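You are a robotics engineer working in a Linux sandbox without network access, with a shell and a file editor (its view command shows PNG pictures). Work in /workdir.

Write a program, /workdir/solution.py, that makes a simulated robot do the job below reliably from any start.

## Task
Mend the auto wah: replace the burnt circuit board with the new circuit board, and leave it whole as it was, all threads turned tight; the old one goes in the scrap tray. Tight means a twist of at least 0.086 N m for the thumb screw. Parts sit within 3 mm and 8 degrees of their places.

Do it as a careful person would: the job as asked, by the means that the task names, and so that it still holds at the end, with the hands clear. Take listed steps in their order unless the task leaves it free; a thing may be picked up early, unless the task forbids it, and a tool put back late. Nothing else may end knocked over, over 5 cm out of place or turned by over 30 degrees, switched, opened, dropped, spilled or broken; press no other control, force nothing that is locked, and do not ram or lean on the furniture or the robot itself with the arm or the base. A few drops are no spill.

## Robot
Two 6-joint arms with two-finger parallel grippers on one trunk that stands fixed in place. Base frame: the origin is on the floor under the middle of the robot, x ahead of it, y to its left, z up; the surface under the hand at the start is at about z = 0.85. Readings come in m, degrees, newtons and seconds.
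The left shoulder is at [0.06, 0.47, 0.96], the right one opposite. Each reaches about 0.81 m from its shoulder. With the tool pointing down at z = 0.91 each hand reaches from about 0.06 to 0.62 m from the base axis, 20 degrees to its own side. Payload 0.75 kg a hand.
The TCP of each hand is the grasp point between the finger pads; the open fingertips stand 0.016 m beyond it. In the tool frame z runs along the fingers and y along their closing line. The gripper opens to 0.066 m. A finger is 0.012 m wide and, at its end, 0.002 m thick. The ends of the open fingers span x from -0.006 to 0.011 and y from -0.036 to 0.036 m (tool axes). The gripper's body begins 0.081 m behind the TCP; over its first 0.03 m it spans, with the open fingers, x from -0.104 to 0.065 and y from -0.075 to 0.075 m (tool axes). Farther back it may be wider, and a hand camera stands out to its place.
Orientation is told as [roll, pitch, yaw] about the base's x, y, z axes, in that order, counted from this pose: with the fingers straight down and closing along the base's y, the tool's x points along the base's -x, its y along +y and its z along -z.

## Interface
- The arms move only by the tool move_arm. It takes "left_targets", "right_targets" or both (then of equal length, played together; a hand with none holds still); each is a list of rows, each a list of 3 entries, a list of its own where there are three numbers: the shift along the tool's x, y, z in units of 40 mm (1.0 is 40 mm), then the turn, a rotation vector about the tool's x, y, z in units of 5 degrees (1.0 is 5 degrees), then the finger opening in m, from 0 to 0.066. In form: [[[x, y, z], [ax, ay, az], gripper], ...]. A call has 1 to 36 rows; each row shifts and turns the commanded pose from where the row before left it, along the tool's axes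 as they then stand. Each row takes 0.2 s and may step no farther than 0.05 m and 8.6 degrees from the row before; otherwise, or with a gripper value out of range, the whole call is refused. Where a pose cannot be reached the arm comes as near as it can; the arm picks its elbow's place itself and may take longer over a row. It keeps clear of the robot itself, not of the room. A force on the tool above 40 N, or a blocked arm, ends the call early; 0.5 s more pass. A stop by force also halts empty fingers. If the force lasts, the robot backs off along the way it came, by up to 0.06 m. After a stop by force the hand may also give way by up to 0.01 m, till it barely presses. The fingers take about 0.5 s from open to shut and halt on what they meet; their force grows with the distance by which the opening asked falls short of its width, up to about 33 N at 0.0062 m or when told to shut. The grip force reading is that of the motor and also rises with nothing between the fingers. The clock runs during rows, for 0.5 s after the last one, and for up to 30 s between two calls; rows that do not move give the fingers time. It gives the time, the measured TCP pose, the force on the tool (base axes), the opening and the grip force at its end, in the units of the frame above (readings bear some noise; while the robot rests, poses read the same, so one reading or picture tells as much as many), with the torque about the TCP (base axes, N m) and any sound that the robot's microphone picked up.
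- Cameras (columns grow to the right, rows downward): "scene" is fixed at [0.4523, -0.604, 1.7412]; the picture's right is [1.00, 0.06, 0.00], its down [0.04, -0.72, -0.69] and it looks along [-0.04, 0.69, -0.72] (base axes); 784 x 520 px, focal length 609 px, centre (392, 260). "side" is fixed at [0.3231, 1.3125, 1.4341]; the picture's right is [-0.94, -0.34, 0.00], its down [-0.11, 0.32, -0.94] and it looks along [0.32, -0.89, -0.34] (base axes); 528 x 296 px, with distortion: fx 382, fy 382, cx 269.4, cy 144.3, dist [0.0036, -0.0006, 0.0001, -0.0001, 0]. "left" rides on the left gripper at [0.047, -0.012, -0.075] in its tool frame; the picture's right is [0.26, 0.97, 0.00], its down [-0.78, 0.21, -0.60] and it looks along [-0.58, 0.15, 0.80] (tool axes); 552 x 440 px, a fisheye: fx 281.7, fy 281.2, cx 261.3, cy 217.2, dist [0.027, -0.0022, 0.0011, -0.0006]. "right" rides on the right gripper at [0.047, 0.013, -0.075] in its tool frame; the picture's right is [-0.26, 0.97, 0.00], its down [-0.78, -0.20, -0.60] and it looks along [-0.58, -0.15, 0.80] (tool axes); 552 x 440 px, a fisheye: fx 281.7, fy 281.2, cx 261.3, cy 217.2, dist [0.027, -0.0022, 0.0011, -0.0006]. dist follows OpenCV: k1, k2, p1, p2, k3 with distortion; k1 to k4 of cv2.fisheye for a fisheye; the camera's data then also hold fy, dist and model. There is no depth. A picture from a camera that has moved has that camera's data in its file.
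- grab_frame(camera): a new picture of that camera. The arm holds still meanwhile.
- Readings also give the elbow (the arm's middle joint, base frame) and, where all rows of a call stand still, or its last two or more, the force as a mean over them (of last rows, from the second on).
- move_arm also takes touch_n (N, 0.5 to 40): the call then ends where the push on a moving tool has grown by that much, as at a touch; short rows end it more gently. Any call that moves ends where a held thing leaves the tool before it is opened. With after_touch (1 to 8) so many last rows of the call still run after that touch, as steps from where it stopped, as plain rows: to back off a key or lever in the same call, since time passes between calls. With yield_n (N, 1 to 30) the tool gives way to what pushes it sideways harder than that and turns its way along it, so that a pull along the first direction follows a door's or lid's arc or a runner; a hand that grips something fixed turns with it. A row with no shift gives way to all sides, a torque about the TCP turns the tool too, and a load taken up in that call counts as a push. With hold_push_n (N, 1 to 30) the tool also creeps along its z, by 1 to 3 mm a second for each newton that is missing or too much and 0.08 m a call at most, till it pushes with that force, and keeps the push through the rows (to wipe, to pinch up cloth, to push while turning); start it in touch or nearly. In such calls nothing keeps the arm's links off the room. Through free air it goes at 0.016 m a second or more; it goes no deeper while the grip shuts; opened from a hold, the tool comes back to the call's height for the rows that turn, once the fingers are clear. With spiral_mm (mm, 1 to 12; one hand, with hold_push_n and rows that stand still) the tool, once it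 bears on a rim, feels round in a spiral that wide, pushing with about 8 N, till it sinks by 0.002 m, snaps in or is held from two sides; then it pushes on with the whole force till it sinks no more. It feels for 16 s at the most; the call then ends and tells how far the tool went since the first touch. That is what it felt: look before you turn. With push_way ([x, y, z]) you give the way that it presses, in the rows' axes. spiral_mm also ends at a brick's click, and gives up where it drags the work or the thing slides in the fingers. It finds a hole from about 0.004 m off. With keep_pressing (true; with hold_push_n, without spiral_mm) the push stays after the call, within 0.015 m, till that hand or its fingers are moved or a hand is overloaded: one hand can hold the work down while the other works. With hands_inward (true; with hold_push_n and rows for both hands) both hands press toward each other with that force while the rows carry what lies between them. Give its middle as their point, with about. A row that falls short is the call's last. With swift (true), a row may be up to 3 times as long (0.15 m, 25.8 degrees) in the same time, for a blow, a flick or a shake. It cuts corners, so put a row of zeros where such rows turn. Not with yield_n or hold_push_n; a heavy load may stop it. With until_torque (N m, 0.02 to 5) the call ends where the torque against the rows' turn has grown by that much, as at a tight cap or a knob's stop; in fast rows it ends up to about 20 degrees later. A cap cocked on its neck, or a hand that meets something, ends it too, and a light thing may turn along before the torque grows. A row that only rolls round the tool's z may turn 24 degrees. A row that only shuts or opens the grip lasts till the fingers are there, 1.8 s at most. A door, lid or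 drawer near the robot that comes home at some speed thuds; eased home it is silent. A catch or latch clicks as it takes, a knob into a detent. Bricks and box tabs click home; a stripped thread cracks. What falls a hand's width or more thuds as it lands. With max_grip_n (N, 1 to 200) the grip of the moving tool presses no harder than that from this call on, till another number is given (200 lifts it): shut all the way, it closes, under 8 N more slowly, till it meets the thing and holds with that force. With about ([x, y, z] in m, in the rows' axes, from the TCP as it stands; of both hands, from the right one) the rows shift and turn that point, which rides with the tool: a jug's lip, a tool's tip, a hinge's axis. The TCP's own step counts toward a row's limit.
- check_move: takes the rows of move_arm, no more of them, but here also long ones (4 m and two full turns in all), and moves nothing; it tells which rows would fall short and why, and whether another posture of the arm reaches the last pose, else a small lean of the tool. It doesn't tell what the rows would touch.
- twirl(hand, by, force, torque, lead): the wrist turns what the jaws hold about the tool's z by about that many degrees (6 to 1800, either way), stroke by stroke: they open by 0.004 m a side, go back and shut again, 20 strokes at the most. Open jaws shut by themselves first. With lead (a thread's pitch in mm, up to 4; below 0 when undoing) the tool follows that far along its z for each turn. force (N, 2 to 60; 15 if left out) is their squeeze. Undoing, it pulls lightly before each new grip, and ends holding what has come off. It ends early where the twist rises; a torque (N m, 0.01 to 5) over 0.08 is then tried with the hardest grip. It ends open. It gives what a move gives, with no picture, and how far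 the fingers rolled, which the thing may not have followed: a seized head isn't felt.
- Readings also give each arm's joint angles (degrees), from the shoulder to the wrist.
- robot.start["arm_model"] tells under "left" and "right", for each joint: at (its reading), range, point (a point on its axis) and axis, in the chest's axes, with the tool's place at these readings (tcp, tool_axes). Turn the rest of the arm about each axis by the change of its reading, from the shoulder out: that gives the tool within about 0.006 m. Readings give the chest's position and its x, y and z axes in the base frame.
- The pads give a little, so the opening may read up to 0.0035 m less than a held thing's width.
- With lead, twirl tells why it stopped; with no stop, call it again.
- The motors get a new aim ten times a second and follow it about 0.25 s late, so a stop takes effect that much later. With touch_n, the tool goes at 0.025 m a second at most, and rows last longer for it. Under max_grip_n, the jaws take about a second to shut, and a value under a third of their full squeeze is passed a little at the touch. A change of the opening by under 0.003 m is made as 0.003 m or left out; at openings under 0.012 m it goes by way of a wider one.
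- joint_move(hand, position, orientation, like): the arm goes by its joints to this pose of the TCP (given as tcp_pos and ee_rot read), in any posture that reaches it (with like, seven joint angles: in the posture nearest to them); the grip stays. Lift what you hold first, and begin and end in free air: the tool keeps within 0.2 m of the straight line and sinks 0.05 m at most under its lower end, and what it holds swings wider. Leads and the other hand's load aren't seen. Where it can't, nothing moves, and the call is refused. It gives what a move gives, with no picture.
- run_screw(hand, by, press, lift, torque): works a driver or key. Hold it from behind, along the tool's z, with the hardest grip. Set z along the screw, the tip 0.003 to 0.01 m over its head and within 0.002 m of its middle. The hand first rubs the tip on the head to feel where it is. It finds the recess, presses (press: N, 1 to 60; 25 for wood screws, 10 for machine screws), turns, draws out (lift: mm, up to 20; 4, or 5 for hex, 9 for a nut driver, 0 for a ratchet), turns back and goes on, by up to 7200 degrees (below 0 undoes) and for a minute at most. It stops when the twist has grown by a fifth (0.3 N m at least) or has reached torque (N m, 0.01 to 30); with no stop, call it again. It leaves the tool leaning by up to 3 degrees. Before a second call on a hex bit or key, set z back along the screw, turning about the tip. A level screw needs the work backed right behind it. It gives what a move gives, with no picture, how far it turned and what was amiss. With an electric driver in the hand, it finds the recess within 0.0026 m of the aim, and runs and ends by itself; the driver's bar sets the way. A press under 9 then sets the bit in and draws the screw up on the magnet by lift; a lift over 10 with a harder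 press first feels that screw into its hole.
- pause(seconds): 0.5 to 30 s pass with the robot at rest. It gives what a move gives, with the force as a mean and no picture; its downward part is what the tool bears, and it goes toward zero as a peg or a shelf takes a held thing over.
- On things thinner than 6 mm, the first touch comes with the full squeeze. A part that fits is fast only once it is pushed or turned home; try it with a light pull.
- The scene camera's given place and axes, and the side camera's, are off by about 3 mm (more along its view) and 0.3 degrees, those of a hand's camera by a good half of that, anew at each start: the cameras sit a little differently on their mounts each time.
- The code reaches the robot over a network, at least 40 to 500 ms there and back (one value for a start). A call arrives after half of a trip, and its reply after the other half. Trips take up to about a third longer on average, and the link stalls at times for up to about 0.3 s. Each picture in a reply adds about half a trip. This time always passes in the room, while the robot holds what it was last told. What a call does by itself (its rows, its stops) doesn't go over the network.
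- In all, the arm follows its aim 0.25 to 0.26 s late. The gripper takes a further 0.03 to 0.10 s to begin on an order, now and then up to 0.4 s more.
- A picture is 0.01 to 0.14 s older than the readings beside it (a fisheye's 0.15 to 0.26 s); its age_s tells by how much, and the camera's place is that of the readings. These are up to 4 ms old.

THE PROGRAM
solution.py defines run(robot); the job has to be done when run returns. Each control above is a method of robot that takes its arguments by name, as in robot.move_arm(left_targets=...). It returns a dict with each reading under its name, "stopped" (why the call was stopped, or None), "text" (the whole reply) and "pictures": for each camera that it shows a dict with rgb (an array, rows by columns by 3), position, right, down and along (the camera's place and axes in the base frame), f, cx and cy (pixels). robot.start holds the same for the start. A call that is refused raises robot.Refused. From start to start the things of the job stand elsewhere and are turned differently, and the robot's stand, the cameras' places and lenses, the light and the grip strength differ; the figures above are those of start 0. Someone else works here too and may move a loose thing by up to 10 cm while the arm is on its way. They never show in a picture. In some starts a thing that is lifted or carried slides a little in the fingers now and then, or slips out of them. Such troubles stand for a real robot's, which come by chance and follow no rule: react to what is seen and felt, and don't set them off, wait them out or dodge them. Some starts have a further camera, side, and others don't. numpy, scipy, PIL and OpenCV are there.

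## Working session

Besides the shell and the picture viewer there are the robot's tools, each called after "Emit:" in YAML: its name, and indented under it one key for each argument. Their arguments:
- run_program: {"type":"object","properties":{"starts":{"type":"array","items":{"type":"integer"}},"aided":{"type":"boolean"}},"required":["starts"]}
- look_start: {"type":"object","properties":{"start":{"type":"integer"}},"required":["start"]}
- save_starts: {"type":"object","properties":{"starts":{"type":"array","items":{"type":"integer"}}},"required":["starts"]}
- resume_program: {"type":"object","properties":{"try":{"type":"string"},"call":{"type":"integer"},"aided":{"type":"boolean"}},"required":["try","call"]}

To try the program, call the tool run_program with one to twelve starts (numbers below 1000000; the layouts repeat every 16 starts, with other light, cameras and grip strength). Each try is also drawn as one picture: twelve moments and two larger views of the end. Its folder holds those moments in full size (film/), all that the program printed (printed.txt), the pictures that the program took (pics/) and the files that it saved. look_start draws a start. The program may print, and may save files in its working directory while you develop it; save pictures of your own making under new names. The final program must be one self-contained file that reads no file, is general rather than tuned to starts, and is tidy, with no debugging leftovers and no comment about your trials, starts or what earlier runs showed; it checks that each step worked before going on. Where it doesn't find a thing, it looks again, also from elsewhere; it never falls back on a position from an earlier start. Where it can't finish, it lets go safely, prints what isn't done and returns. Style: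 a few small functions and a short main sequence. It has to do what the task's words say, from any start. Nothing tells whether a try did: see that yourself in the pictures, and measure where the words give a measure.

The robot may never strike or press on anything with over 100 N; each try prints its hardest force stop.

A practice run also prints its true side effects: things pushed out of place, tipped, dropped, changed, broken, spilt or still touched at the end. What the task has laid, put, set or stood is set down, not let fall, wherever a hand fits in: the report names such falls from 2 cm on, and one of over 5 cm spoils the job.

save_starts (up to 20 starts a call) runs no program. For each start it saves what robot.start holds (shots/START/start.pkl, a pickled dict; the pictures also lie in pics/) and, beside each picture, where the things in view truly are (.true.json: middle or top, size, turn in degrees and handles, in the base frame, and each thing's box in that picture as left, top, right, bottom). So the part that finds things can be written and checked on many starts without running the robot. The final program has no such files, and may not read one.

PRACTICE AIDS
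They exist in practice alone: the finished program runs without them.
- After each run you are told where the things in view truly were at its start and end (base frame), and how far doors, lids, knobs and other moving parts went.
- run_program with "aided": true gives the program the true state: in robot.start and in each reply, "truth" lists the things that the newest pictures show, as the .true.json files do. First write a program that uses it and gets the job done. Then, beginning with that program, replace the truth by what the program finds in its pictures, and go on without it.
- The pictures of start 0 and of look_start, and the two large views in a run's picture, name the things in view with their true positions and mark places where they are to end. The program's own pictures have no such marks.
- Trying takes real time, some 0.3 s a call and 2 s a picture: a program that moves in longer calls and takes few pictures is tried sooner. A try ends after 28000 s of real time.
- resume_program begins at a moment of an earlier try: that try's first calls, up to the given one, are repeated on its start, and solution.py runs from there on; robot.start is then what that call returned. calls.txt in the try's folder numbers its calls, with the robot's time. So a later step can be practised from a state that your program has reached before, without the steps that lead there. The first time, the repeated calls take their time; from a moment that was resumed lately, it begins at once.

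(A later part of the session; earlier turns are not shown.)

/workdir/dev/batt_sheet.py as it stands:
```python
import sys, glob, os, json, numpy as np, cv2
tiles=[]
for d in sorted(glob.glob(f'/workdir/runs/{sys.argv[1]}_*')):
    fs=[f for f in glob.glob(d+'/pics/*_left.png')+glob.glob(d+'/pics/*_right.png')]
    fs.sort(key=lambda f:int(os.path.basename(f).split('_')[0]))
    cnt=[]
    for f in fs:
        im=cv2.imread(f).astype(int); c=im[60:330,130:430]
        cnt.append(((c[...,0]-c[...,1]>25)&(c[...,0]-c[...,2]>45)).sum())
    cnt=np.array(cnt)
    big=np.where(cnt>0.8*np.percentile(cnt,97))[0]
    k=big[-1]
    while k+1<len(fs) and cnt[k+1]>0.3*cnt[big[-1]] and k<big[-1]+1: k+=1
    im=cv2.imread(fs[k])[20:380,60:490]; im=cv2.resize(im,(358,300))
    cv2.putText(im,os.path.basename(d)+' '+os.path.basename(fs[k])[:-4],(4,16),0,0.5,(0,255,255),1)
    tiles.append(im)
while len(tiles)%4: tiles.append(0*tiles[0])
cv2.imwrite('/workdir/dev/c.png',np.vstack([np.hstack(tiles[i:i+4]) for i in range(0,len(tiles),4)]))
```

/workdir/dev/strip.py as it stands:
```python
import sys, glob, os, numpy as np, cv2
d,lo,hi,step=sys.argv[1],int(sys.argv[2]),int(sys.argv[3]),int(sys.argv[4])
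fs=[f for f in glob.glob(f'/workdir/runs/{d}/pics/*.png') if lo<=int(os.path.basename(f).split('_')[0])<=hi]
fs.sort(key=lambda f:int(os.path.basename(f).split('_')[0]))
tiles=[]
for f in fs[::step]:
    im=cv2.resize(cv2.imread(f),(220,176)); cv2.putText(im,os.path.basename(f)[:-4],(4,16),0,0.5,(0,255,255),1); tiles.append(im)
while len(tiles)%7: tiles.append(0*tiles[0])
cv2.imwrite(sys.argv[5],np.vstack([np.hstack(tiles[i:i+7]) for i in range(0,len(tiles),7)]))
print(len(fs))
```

View /workdir/dev/c.png

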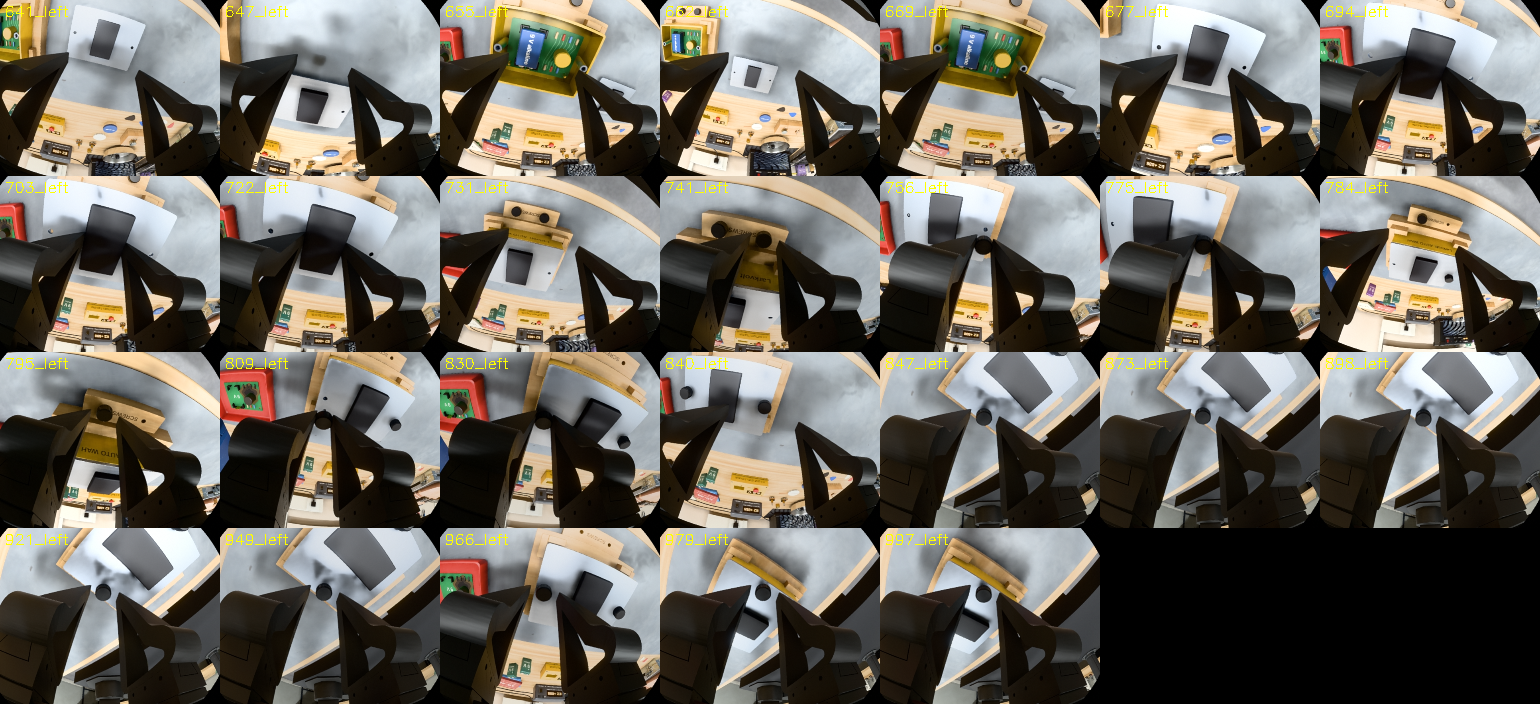

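```bash
cd /workdir && diff <(cat dev/final_v2.py) runs/042_start118/solution.py | tail -70; cat runs/042_start118/printed.txt | head -40; python3 - <<'EOF'
for s in (154,159,157,142):
    d='/workdir/runs/05%d_start%d/calls.txt'%(2 if s>145 else 1,s)
    L=[l.split() for l in open(d)]
    t=[float(l[1]) for l in L]
    print(s,[(int(L[i][0]),round(t[i]-t[i-1],1)) for i in range(1,len(L)) if t[i]-t[i-1]>3.3 and L[i][3]=='move_arm' and (i<270 or i>len(L)-130)])
EOF
```

```text
<         return False
<     bench.old.on, bench.old.frame = bench.case, BOARD_SEAT
<     bench.battery.on, bench.battery.frame = bench.old, BATTERY_SEAT
<     return True
< 
< 
< def steps(bench):
<     """What to do, in order; each function tells whether it saw its step done."""
<     in_tray = Seat(bench.tray, [flat(0, 0, TRAY_FLOOR, yaw * DEG) for yaw in (0, 15, -15, 90, -90, 180, 165, -165)],
<                    [12], leeway=18)
<     on_pins = Seat(bench.case, [BOARD_SEAT], [24, 8])
<     in_pocket = Seat(bench.new, [BATTERY_SEAT], [6.5])
<     on_case = Seat(bench.case, [np.eye(4)], [4.5])
<     in_holes = [Seat(bench.plate, [raised(seat, THREAD)], [8], leeway=3.5, doubt=IN_HOLE) for seat in SCREW_SEATS]
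<     first, second = bench.screws
<     return [
<         ("find the things", survey),
<         ("undo the first screw", undo, first),
<         ("put the first screw in the rack", bring, first, first.home),
<         ("undo the second screw", undo, second),
<         ("put the second screw in the rack", bring, second, second.home),
<         ("take off the back plate", open_pedal),
<         ("take out the battery", move, bench.battery),
<         ("take out the burnt board", move, bench.old, in_tray),
<         ("fit the new board", bring, bench.new, on_pins),
<         ("put the battery back", bring, bench.battery, in_pocket),
<         ("put the back plate on", bring, bench.plate, on_case),
<         ("put the first screw back", bring, first, in_holes[0]),
<         ("put the second screw back", bring, second, in_holes[1]),
<         ("tighten the first screw", tighten, first),
<         ("tighten the second screw", tighten, second),
<         ("put the burnt board in the scrap tray", bring, bench.old, in_tray),
<     ]
< 
< 
< def attempt(bench, step, *things, tries=8):
<     """Try a step until it is done, each time with empty hands."""
<     for _ in range(tries):
<         try:
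<             let_go(bench)
<             if step(bench, *things):
<                 return True
<         except (Trouble, bench.robot.Refused) as trouble:
<             print(f"Setback: {trouble}.")
<     return False
< 
< 
< def withdraw(bench):
<     bench.use(None)
<     return True
< 
< 
---
> def show(tag, r):
>     print(tag, 'rot', r['right_ee_rot'], 'j', r['right_joint angles'][-1], 'T', r['right_ft_torque'], 'gap', r['right_finger_gap'], r['stopped'])
1177,1182c4,10
<     bench = Bench(robot)
<     to_do = steps(bench)
<     while to_do and attempt(bench, *to_do[0][1:]):
<         to_do.pop(0)
<     attempt(bench, withdraw)
<     print("Not done: " + ", ".join(step[0] for step in to_do) + "." if to_do else "The auto wah is mended.")
---
>     show('at the stop', robot.start)
>     show('pause', robot.pause(seconds=1))
>     for k in range(6):
>         show('on by 2 deg', robot.move_arm(right_targets=[[[0, 0, 0], [0, 0, 0.4], 0]]))
>     show('open', robot.move_arm(right_targets=[[[0, 0, 0], [0, 0, -1.0], 0]] * 2 + [[[0, 0, 0], [0, 0, 0], 0.028]] * 4))
>     for k in range(4):
>         show('free, on by 6 deg', robot.move_arm(right_targets=[[[0, 0, 0], [0, 0, 0.4], 0.028]] * 3))
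at the stop rot [-4.4, 0.0, -158.6] j -151.7 T [0.04, 0.09, -0.17] gap 0.0143 stopped in row 3 (right hand): the torque grew by the amount asked; the commanded pose is now the measured one
pause rot [-4.4, 0.0, -158.2] j -152.1 T [0.16, -0.23, -0.11] gap 0.0143 None
on by 2 deg rot [-4.4, 0.0, -158.2] j -152.1 T [-0.14, 0.2, 0.18] gap 0.0143 None
on by 2 deg rot [-4.3, -0.1, -160.8] j -149.4 T [-0.27, 0.22, 0.08] gap 0.0142 None
on by 2 deg rot [-4.4, -0.2, -162.4] j -147.8 T [0.15, -0.26, 0.13] gap 0.0142 None
on by 2 deg rot [-4.3, -0.4, -164.5] j -145.7 T [-0.12, -0.17, 0.16] gap 0.014 None
on by 2 deg rot [-4.3, -0.5, -166.1] j -144.2 T [-0.07, -0.2, 0.19] gap 0.014 None
on by 2 deg rot [-4.3, -0.6, -168.1] j -142.2 T [0.05, -0.27, 0.18] gap 0.0139 None
open rot [-4.4, 0.0, -159.7] j -150.7 T [-0.11, -0.03, 0.0] gap 0.0279 None
free, on by 6 deg rot [-4.5, -0.6, -165.4] j -145.0 T [-0.1, 0.21, -0.01] gap 0.0279 None
free, on by 6 deg rot [-4.4, -1.0, -171.5] j -138.8 T [-0.04, 0.13, 0.0] gap 0.0279 None
free, on by 6 deg rot [-4.3, -1.5, -177.3] j -133.0 T [0.12, -0.07, 0.03] gap 0.0279 None
free, on by 6 deg rot [-4.1, -1.9, 176.9] j -127.2 T [0.09, -0.01, -0.02] gap 0.0279 None
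154 [(8, 8.4), (9, 4.4), (12, 7.7), (13, 4.0), (19, 3.4), (28, 3.9), (30, 4.3), (37, 3.8), (39, 4.2), (45, 3.8), (47, 4.2), (57, 3.9), (59, 4.2), (68, 3.8), (70, 4.2), (76, 3.8), (78, 4.2), (86, 3.8), (90, 4.2), (150, 4.0), (151, 4.2), (167, 3.9), (169, 4.2), (176, 3.8), (178, 4.2), (185, 3.8), (187, 4.2), (196, 3.8), (198, 4.2), (207, 3.8), (209, 4.2), (217, 3.8), (219, 4.2), (228, 3.8), (232, 7.4), (863, 4.1), (864, 4.4), (871, 3.6), (879, 7.7), (881, 4.2), (890, 7.6), (892, 4.2), (899, 7.6), (901, 4.2), (908, 7.7), (910, 4.2), (918, 7.7), (920, 4.2), (928, 7.6), (930, 4.3), (939, 7.6), (941, 4.2), (949, 5.7), (976, 6.8)]
159 [(4, 3.8), (8, 4.8), (14, 3.4), (22, 3.8), (24, 4.4), (35, 3.9), (37, 4.2), (45, 3.9), (47, 4.3), (57, 3.8), (59, 4.2), (66, 3.8), (68, 4.2), (77, 4.0), (79, 4.5), (90, 3.8), (94, 4.2), (154, 3.4), (163, 3.9), (165, 4.2), (173, 3.9), (175, 4.2), (180, 3.8), (182, 4.4), (190, 4.0), (192, 4.3), (198, 4.1), (200, 4.3), (208, 3.8), (210, 4.3), (218, 4.0), (222, 4.4), (870, 6.5), (900, 4.2), (915, 7.7), (917, 4.3), (923, 7.6), (925, 4.2), (932, 7.6), (934, 4.2), (941, 7.7), (943, 4.3), (952, 7.7), (954, 4.4), (961, 7.7), (963, 4.3), (970, 7.5), (972, 3.8), (997, 4.2)]
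157 [(4, 4.9), (8, 8.9), (9, 4.9), (12, 5.5), (18, 4.0), (26, 4.2), (28, 4.7), (36, 4.3), (39, 4.6), (48, 4.2), (50, 4.6), (56, 4.3), (58, 4.6), (66, 4.2), (68, 4.7), (78, 4.2), (80, 4.6), (86, 4.3), (90, 5.0), (150, 4.8), (151, 4.4), (169, 4.2), (171, 4.6), (177, 4.2), (179, 4.6), (187, 4.2), (189, 4.7), (198, 4.3), (200, 4.6), (206, 4.3), (208, 4.6), (217, 4.2), (219, 4.6), (229, 4.2), (233, 7.5), (849, 4.7), (871, 4.7), (872, 4.4), (878, 4.0), (888, 8.0), (890, 4.6), (896, 8.1), (898, 4.6), (906, 8.8), (908, 4.6), (915, 8.8), (917, 4.6), (926, 10.0), (928, 4.7), (937, 8.1), (939, 4.6), (948, 6.1), (950, 3.6), (976, 7.2)]
142 [(4, 4.2), (8, 4.2), (27, 3.8), (29, 4.2), (39, 3.8), (41, 4.2), (50, 3.8), (52, 4.2), (62, 3.8), (64, 4.2), (75, 3.8), (77, 4.1), (88, 3.8), (90, 4.2), (100, 3.8), (104, 4.6), (164, 3.3), (177, 3.7), (179, 4.2), (186, 3.8), (188, 4.2), (195, 3.8), (197, 4.2), (205, 3.8), (207, 4.2), (217, 3.8), (219, 4.2), (227, 4.0), (229, 4.2), (238, 3.8), (240, 4.2), (247, 3.9), (251, 4.5), (1129, 7.9), (1153, 6.1), (1154, 4.7), (1162, 7.9), (1193, 8.0), (1228, 4.5)]
```

```bash
cd /workdir && tail -32 runs/052_start159/calls.txt | tr '\n' ';'; echo; tail -32 runs/052_start154/calls.txt | tr '\n' ';'; echo; ls runs/052_start154/pics | grep png | sort -n | tail -3; python3 dev/batt_sheet.py 052
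```

```text
966 1205.7 s move_arm;967 1206.7 s move_arm;968 1207.5 s move_arm;969 1208.7 s move_arm;970 1216.2 s move_arm;971 1217.7 s move_arm;972 1221.5 s move_arm;973 1222.5 s move_arm;974 1223.6 s pause;975 1223.7 s grab_frame;976 1224.7 s move_arm;977 1225.5 s move_arm;978 1226.4 s move_arm;979 1227.3 s move_arm;980 1228.1 s move_arm;981 1229.0 s move_arm;982 1230.2 s move_arm;983 1231.3 s move_arm;984 1232.6 s move_arm;985 1234.0 s move_arm;986 1234.9 s move_arm;987 1235.8 s move_arm;988 1237.0 s pause;989 1237.1 s grab_frame;990 1238.1 s move_arm;991 1238.9 s move_arm;992 1240.2 s move_arm;993 1241.4 s move_arm;994 1242.8 s move_arm;995 1244.5 s move_arm;996 1245.5 s move_arm;997 1249.7 s move_arm;
945 1195.6 s move_arm;946 1196.7 s move_arm;947 1197.5 s move_arm;948 1198.7 s move_arm;949 1204.4 s move_arm;950 1206.0 s move_arm;951 1209.2 s move_arm;952 1210.1 s move_arm;953 1211.2 s pause;954 1211.3 s grab_frame;955 1212.2 s move_arm;956 1213.0 s move_arm;957 1213.8 s move_arm;958 1214.6 s move_arm;959 1215.5 s move_arm;960 1216.3 s move_arm;961 1217.5 s move_arm;962 1218.5 s move_arm;963 1219.9 s move_arm;964 1221.3 s move_arm;965 1222.4 s move_arm;966 1223.5 s pause;967 1223.6 s grab_frame;968 1224.5 s move_arm;969 1225.3 s move_arm;970 1226.1 s move_arm;971 1227.3 s move_arm;972 1228.5 s move_arm;973 1229.9 s move_arm;974 1231.3 s move_arm;975 1232.3 s move_arm;976 1239.1 s move_arm;
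1003_right.png
1015_right.png
1028_right.png
```

View /workdir/dev/c.png

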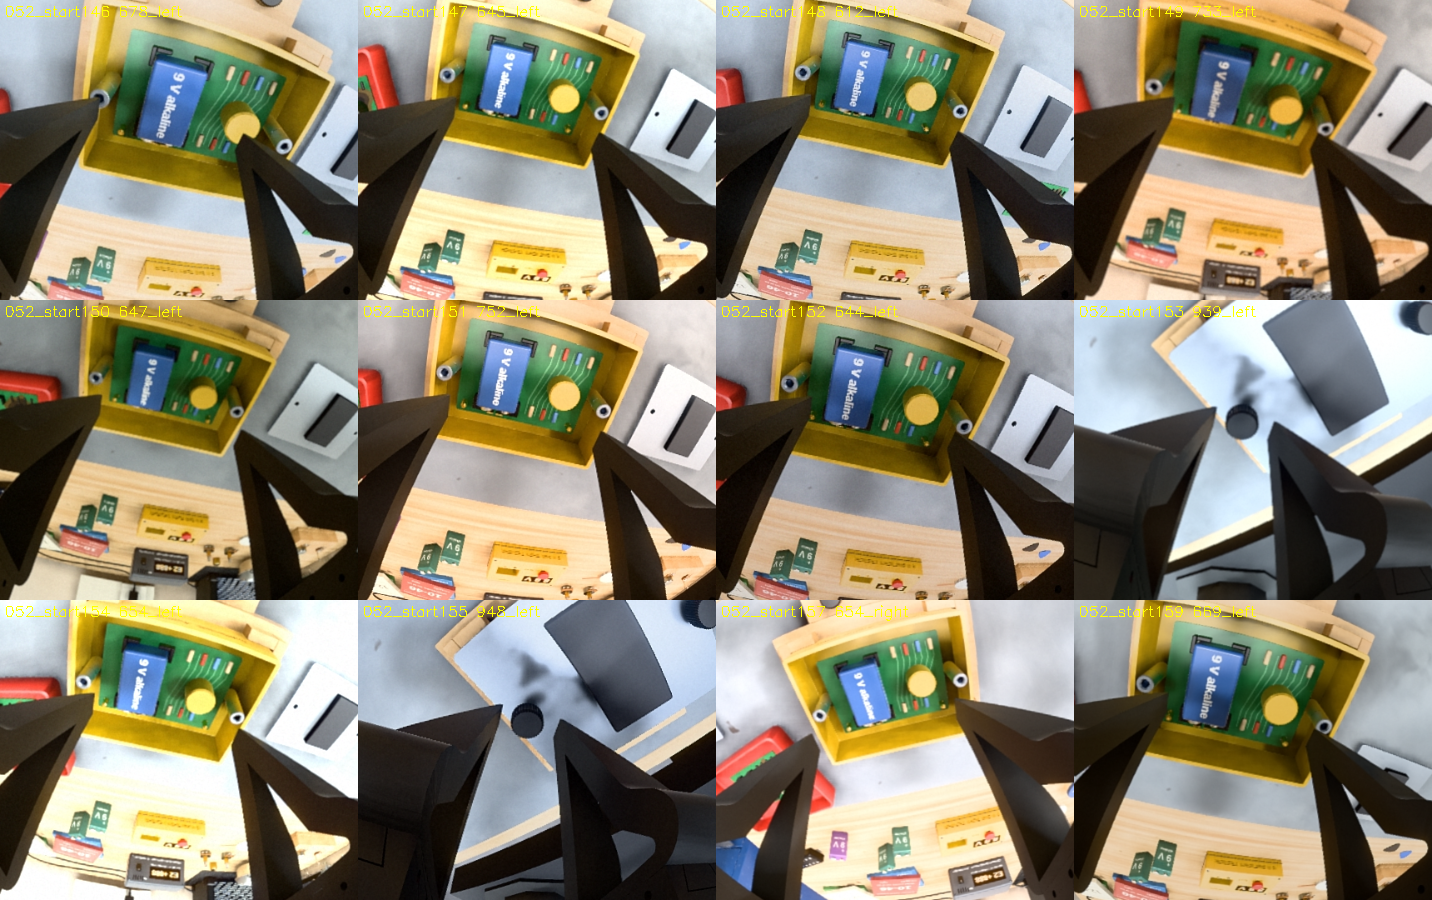

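```bash
cd /workdir && cat > dev/measure.py <<'EOF'
SIDE = 'left'
def show(robot, tag, r):
    t = robot.grab_frame(camera=SIDE).get('truth', [])
    print(tag, 'j', r[SIDE + '_joint angles'][-1], 'Tz', r[SIDE + '_ft_torque'][2], 'gap', r[SIDE + '_finger_gap'],
          [(x['centre'], x['yaw'], x['tilt']) for x in t if 'thumb' in x['name']])
def run(robot):
    go = lambda rows: robot.move_arm(**{SIDE + '_targets': rows})
    show(robot, 'at the stop', robot.start)
    for k in range(6):
        show(robot, 'on by 2 deg', go([[[0, 0, 0], [0, 0, 0.4], 0]]))
    show(robot, 'open', go([[[0, 0, 0], [0, 0, -1.0], 0]] * 2 + [[[0, 0, 0], [0, 0, 0], 0.028]] * 4))
    for k in range(2):
        show(robot, 'free, on by 6 deg', go([[[0, 0, 0], [0, 0, 0.4], 0.028]] * 3))
    go([[[0, 0, -0.5], [0, 0, 0], 0.028]] * 3)
    show(robot, 'up', go([[[0, 0, -0.5], [0, 0, 4.5], 0.066]] * 0 + [[[0, 0, -0.5], [0, 0, 0], 0.066]] * 2))
    show(robot, 'turned', go([[[0, 0, 0], [0, 0, 4.5], 0.066]] * 6))
EOF
cp dev/measure.py solution.py; python3 dev/strip.py 052_start153 610 700 1 dev/c1.png; python3 dev/strip.py 052_start155 620 710 1 dev/c2.png; python3 dev/strip.py 052_start149 490 640 1 dev/c3.png; python3 - <<'EOF'
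import cv2,numpy as np
cv2.imwrite('/workdir/dev/c.png',np.vstack([cv2.imread('/workdir/dev/c%d.png'%k) for k in (1,2,3)]))
EOF
```

```text
15
16
21
```

Emit:
resume_program:
  try: "052_start159"
  call: 993
  aided: true

```text
start 159: the program ran to its end; ended at 1258 s after 24 calls; force stops 0; side effects: none; picture: runs/053_start159/film.png
truly, at the start (base frame, m): new circuit board middle [0.342, -0.089, 0.859], turned -95.0 degrees; back plate middle [0.41, 0.07, 0.912], turned -90.0 degrees; thumb screw middle [0.41, 0.121, 0.91], turned -90.0 degrees; thumb screw middle [0.41, 0.019, 0.91], turned -90.0 degrees; wah scrap top [0.465, -0.144, 0.854], turned -86.0 degrees; wah pedal case middle [0.41, 0.07, 0.883], turned -90.0 degrees; scrap tray middle [0.465, -0.144, 0.864], turned -86.0 degrees; nine-volt battery middle [0.65, 0.03, 0.874], turned -98.0 degrees; test button middle [0.664, 0.162, 0.887], slid to -0.0 (shut 0.0, open 0.004)
truly, at the end (base frame, m): new circuit board middle [0.409, 0.07, 0.893], turned -90.0 degrees; back plate middle [0.41, 0.07, 0.912], turned -90.0 degrees; thumb screw middle [0.409, 0.121, 0.91], turned 28.0 degrees; thumb screw middle [0.41, 0.019, 0.91], turned -69.0 degrees; burnt circuit board middle [0.468, -0.144, 0.863], turned -86.0 degrees; wah scrap top [0.465, -0.144, 0.854], turned -86.0 degrees; wah pedal case middle [0.41, 0.07, 0.883], turned -90.0 degrees; scrap tray middle [0.465, -0.144, 0.864], turned -86.0 degrees; nine-volt battery middle [0.65, 0.03, 0.874], turned -98.0 degrees; nine-volt battery middle [0.635, -0.065, 0.874], turned -117.0 degrees; test button middle [0.664, 0.162, 0.887], slid to -0.0 (shut 0.0, open 0.004); nine-volt battery middle [0.695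, -0.005, 0.874], turned -56.0 degrees; battery tester middle [0.68, 0.14, 0.865], turned -90.0 degrees; spare pickup middle [0.669, -0.168, 0.859], turned -70.0 degrees; tip tinner tin lid middle [0.64, 0.33, 0.865], turned -90.0 degrees; tip tinner tin middle [0.64, 0.33, 0.857], turned -90.0 degrees
truly, parts that move: test button slides from 0 (shut) to 4 (open) mm: -0 at the start, -0 to -0 on the way, -0 at the end
at the stop j 158.9 Tz -0.19 gap 0.0145 [([0.409, 0.121, 0.91], 28.0, 0), ([0.41, 0.019, 0.91], -65.0, 0)]
on by 2 deg j 159.0 Tz 0.09 gap 0.0145 [([0.409, 0.121, 0.91], 28.0, 0), ([0.41, 0.019, 0.91], -65.0, 0)]
on by 2 deg j 157.8 Tz 0.21 gap 0.0145 [([0.411, 0.121, 0.91], 27.0, 0), ([0.41, 0.019, 0.91], -66.0, 0)]
on by 2 deg j 156.1 Tz 0.26 gap 0.0145 [([0.411, 0.121, 0.91], 27.0, 0), ([0.409, 0.019, 0.91], -67.0, 0)]
on by 2 deg j 153.9 Tz 0.22 gap 0.0145 [([0.411, 0.121, 0.91], 27.0, 0), ([0.409, 0.019, 0.91], -67.0, 0)]
on by 2 deg j 152.3 Tz 0.27 gap 0.0145 [([0.411, 0.121, 0.91], 27.0, 0), ([0.409, 0.019, 0.91], -68.0, 0)]
on by 2 deg j 150.2 Tz 0.3 gap 0.0145 [([0.411, 0.121, 0.91], 27.0, 0), ([0.409, 0.019, 0.91], -70.0, 0)]
open j 158.1 Tz -0.07 gap 0.0275 [([0.409, 0.121, 0.91], 28.0, 0), ([0.41, 0.019, 0.91], -69.0, 0)]
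free, on by 6 deg j 152.4 Tz 0.02 gap 0.0275 [([0.409, 0.121, 0.91], 28.0, 0), ([0.41, 0.019, 0.91], -69.0, 0)]
free, on by 6 deg j 146.6 Tz 0.03 gap 0.0275 [([0.409, 0.121, 0.91], 28.0, 0), ([0.41, 0.019, 0.91], -69.0, 0)]
up j 146.4 Tz 0.06 gap 0.0655 [([0.409, 0.121, 0.91], 28.0, 0), ([0.41, 0.019, 0.91], -69.0, 0)]
turned j 11.7 Tz 0.01 gap 0.0655 [([0.409, 0.121, 0.91], 28.0, 0), ([0.41, 0.019, 0.91], -69.0, 0)]
```

```bash
cd /workdir && cp dev/final_v3.py solution.py
```

```text
(no output)
```

View /workdir/dev/c.png

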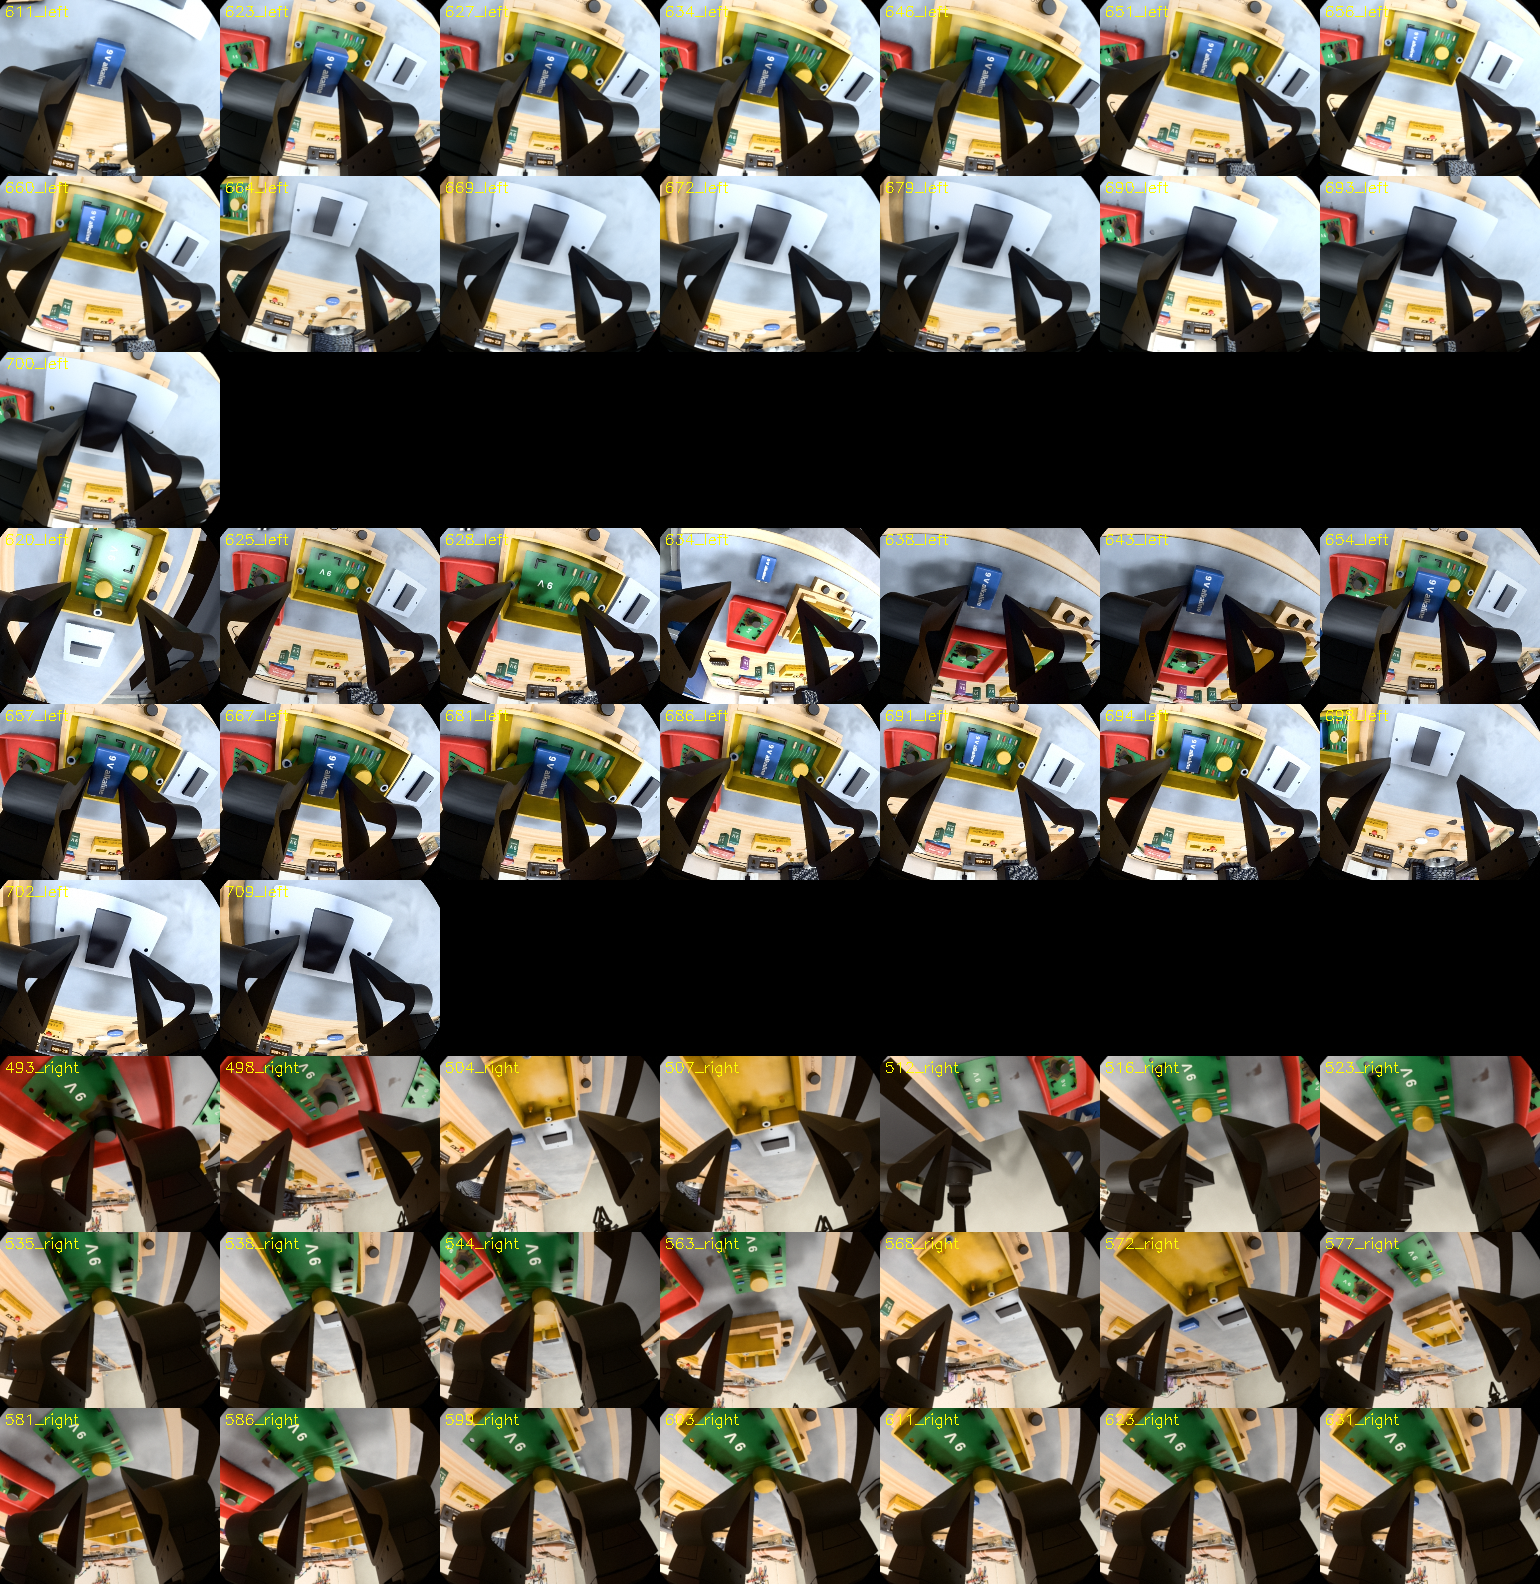

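```bash
cd /workdir && sed "s/^SIDE = 'left'/SIDE = 'right'/" dev/measure.py > solution.py && head -1 solution.py
```

```text
SIDE = 'right'
```

Emit:
resume_program:
  try: "052_start154"
  call: 972
  aided: true

```text
start 154: the program ran to its end; ended at 1244 s after 24 calls; force stops 0; side effects: none; picture: runs/054_start154/film.png
truly, at the start (base frame, m): new circuit board middle [0.33, -0.184, 0.859], turned -18.0 degrees; back plate middle [0.41, 0.02, 0.912], turned -90.0 degrees; thumb screw middle [0.41, 0.071, 0.91], turned -90.0 degrees; thumb screw middle [0.41, -0.031, 0.91], turned -90.0 degrees; wah scrap top [0.51, -0.139, 0.854], turned 98.0 degrees; wah pedal case middle [0.41, 0.02, 0.883], turned -90.0 degrees; scrap tray middle [0.51, -0.139, 0.864], turned 98.0 degrees; nine-volt battery middle [0.635, -0.115, 0.874], turned -117.0 degrees; nine-volt battery middle [0.65, -0.02, 0.874], turned -98.0 degrees; test button middle [0.664, 0.112, 0.887], slid to -0.0 (shut 0.0, open 0.004); spare pickup middle [0.669, -0.218, 0.859], turned -70.0 degrees
truly, at the end (base frame, m): new circuit board middle [0.409, 0.019, 0.893], turned -90.0 degrees; back plate middle [0.409, 0.019, 0.912], turned -90.0 degrees; thumb screw middle [0.409, 0.07, 0.91], turned 26.0 degrees; thumb screw middle [0.409, -0.032, 0.91], turned 56.0 degrees; burnt circuit board middle [0.51, -0.138, 0.863], turned -82.0 degrees; wah scrap top [0.51, -0.138, 0.854], turned 98.0 degrees; wah pedal case middle [0.409, 0.019, 0.883], turned -90.0 degrees; scrap tray middle [0.51, -0.138, 0.864], turned 98.0 degrees; nine-volt battery middle [0.635, -0.115, 0.874], turned -117.0 degrees; nine-volt battery middle [0.65, -0.02, 0.874],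 turned -98.0 degrees; nine-volt battery middle [0.695, -0.055, 0.874], turned -56.0 degrees; test button middle [0.664, 0.112, 0.887], slid to -0.0 (shut 0.0, open 0.004); battery tester middle [0.68, 0.09, 0.865], turned -90.0 degrees; spare pickup middle [0.669, -0.218, 0.859], turned -70.0 degrees; guitar pick middle [0.596, 0.327, 0.851], turned 21.0 degrees; guitar pick middle [0.612, 0.38, 0.851], turned -16.0 degrees
truly, parts that move: test button slides from 0 (shut) to 4 (open) mm: -0 at the start, -0 to -0 on the way, -0 at the end; tuner switch turns from -12 (shut) to 12 (open) degrees: -12 at the start, -12 to -12 on the way, -12 at the end
at the stop j -157.7 Tz -0.16 gap 0.0145 [([0.409, 0.07, 0.91], 26.0, 0), ([0.409, -0.032, 0.91], 62.0, 0)]
on by 2 deg j -157.9 Tz 0.16 gap 0.0145 [([0.409, 0.07, 0.91], 26.0, 0), ([0.409, -0.032, 0.91], 62.0, 0)]
on by 2 deg j -156.5 Tz 0.18 gap 0.0145 [([0.409, 0.07, 0.91], 26.0, 0), ([0.409, -0.032, 0.91], 61.0, 0)]
on by 2 deg j -154.5 Tz 0.24 gap 0.0145 [([0.409, 0.07, 0.91], 26.0, 0), ([0.409, -0.032, 0.91], 59.0, 0)]
on by 2 deg j -152.7 Tz 0.21 gap 0.0145 [([0.409, 0.07, 0.91], 26.0, 0), ([0.409, -0.032, 0.91], 57.0, 0)]
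on by 2 deg j -150.4 Tz 0.27 gap 0.0145 [([0.409, 0.07, 0.91], 26.0, 0), ([0.409, -0.032, 0.91], 55.0, 0)]
on by 2 deg j -148.7 Tz 0.23 gap 0.0145 [([0.409, 0.07, 0.91], 26.0, 0), ([0.409, -0.032, 0.91], 54.0, 0)]
open j -156.8 Tz -0.05 gap 0.0276 [([0.409, 0.07, 0.91], 26.0, 0), ([0.409, -0.032, 0.91], 56.0, 0)]
free, on by 6 deg j -151.0 Tz 0.0 gap 0.0276 [([0.409, 0.07, 0.91], 26.0, 0), ([0.409, -0.032, 0.91], 56.0, 0)]
free, on by 6 deg j -145.4 Tz 0.0 gap 0.0276 [([0.409, 0.07, 0.91], 26.0, 0), ([0.409, -0.032, 0.91], 56.0, 0)]
up j -144.8 Tz 0.05 gap 0.0655 [([0.409, 0.07, 0.91], 26.0, 0), ([0.409, -0.032, 0.91], 56.0, 0)]
turned j -10.1 Tz 0.03 gap 0.0655 [([0.409, 0.07, 0.91], 26.0, 0), ([0.409, -0.032, 0.91], 56.0, 0)]
```

```bash
cd /workdir && cp dev/final_v3.py solution.py && md5sum solution.py runs/052_start154/solution.py runs/051_start134/solution.py
```

```text
ea0522f73e934f7ca9d7706e7b8df54e  solution.py
ea0522f73e934f7ca9d7706e7b8df54e  runs/052_start154/solution.py
ea0522f73e934f7ca9d7706e7b8df54e  runs/051_start134/solution.py
```

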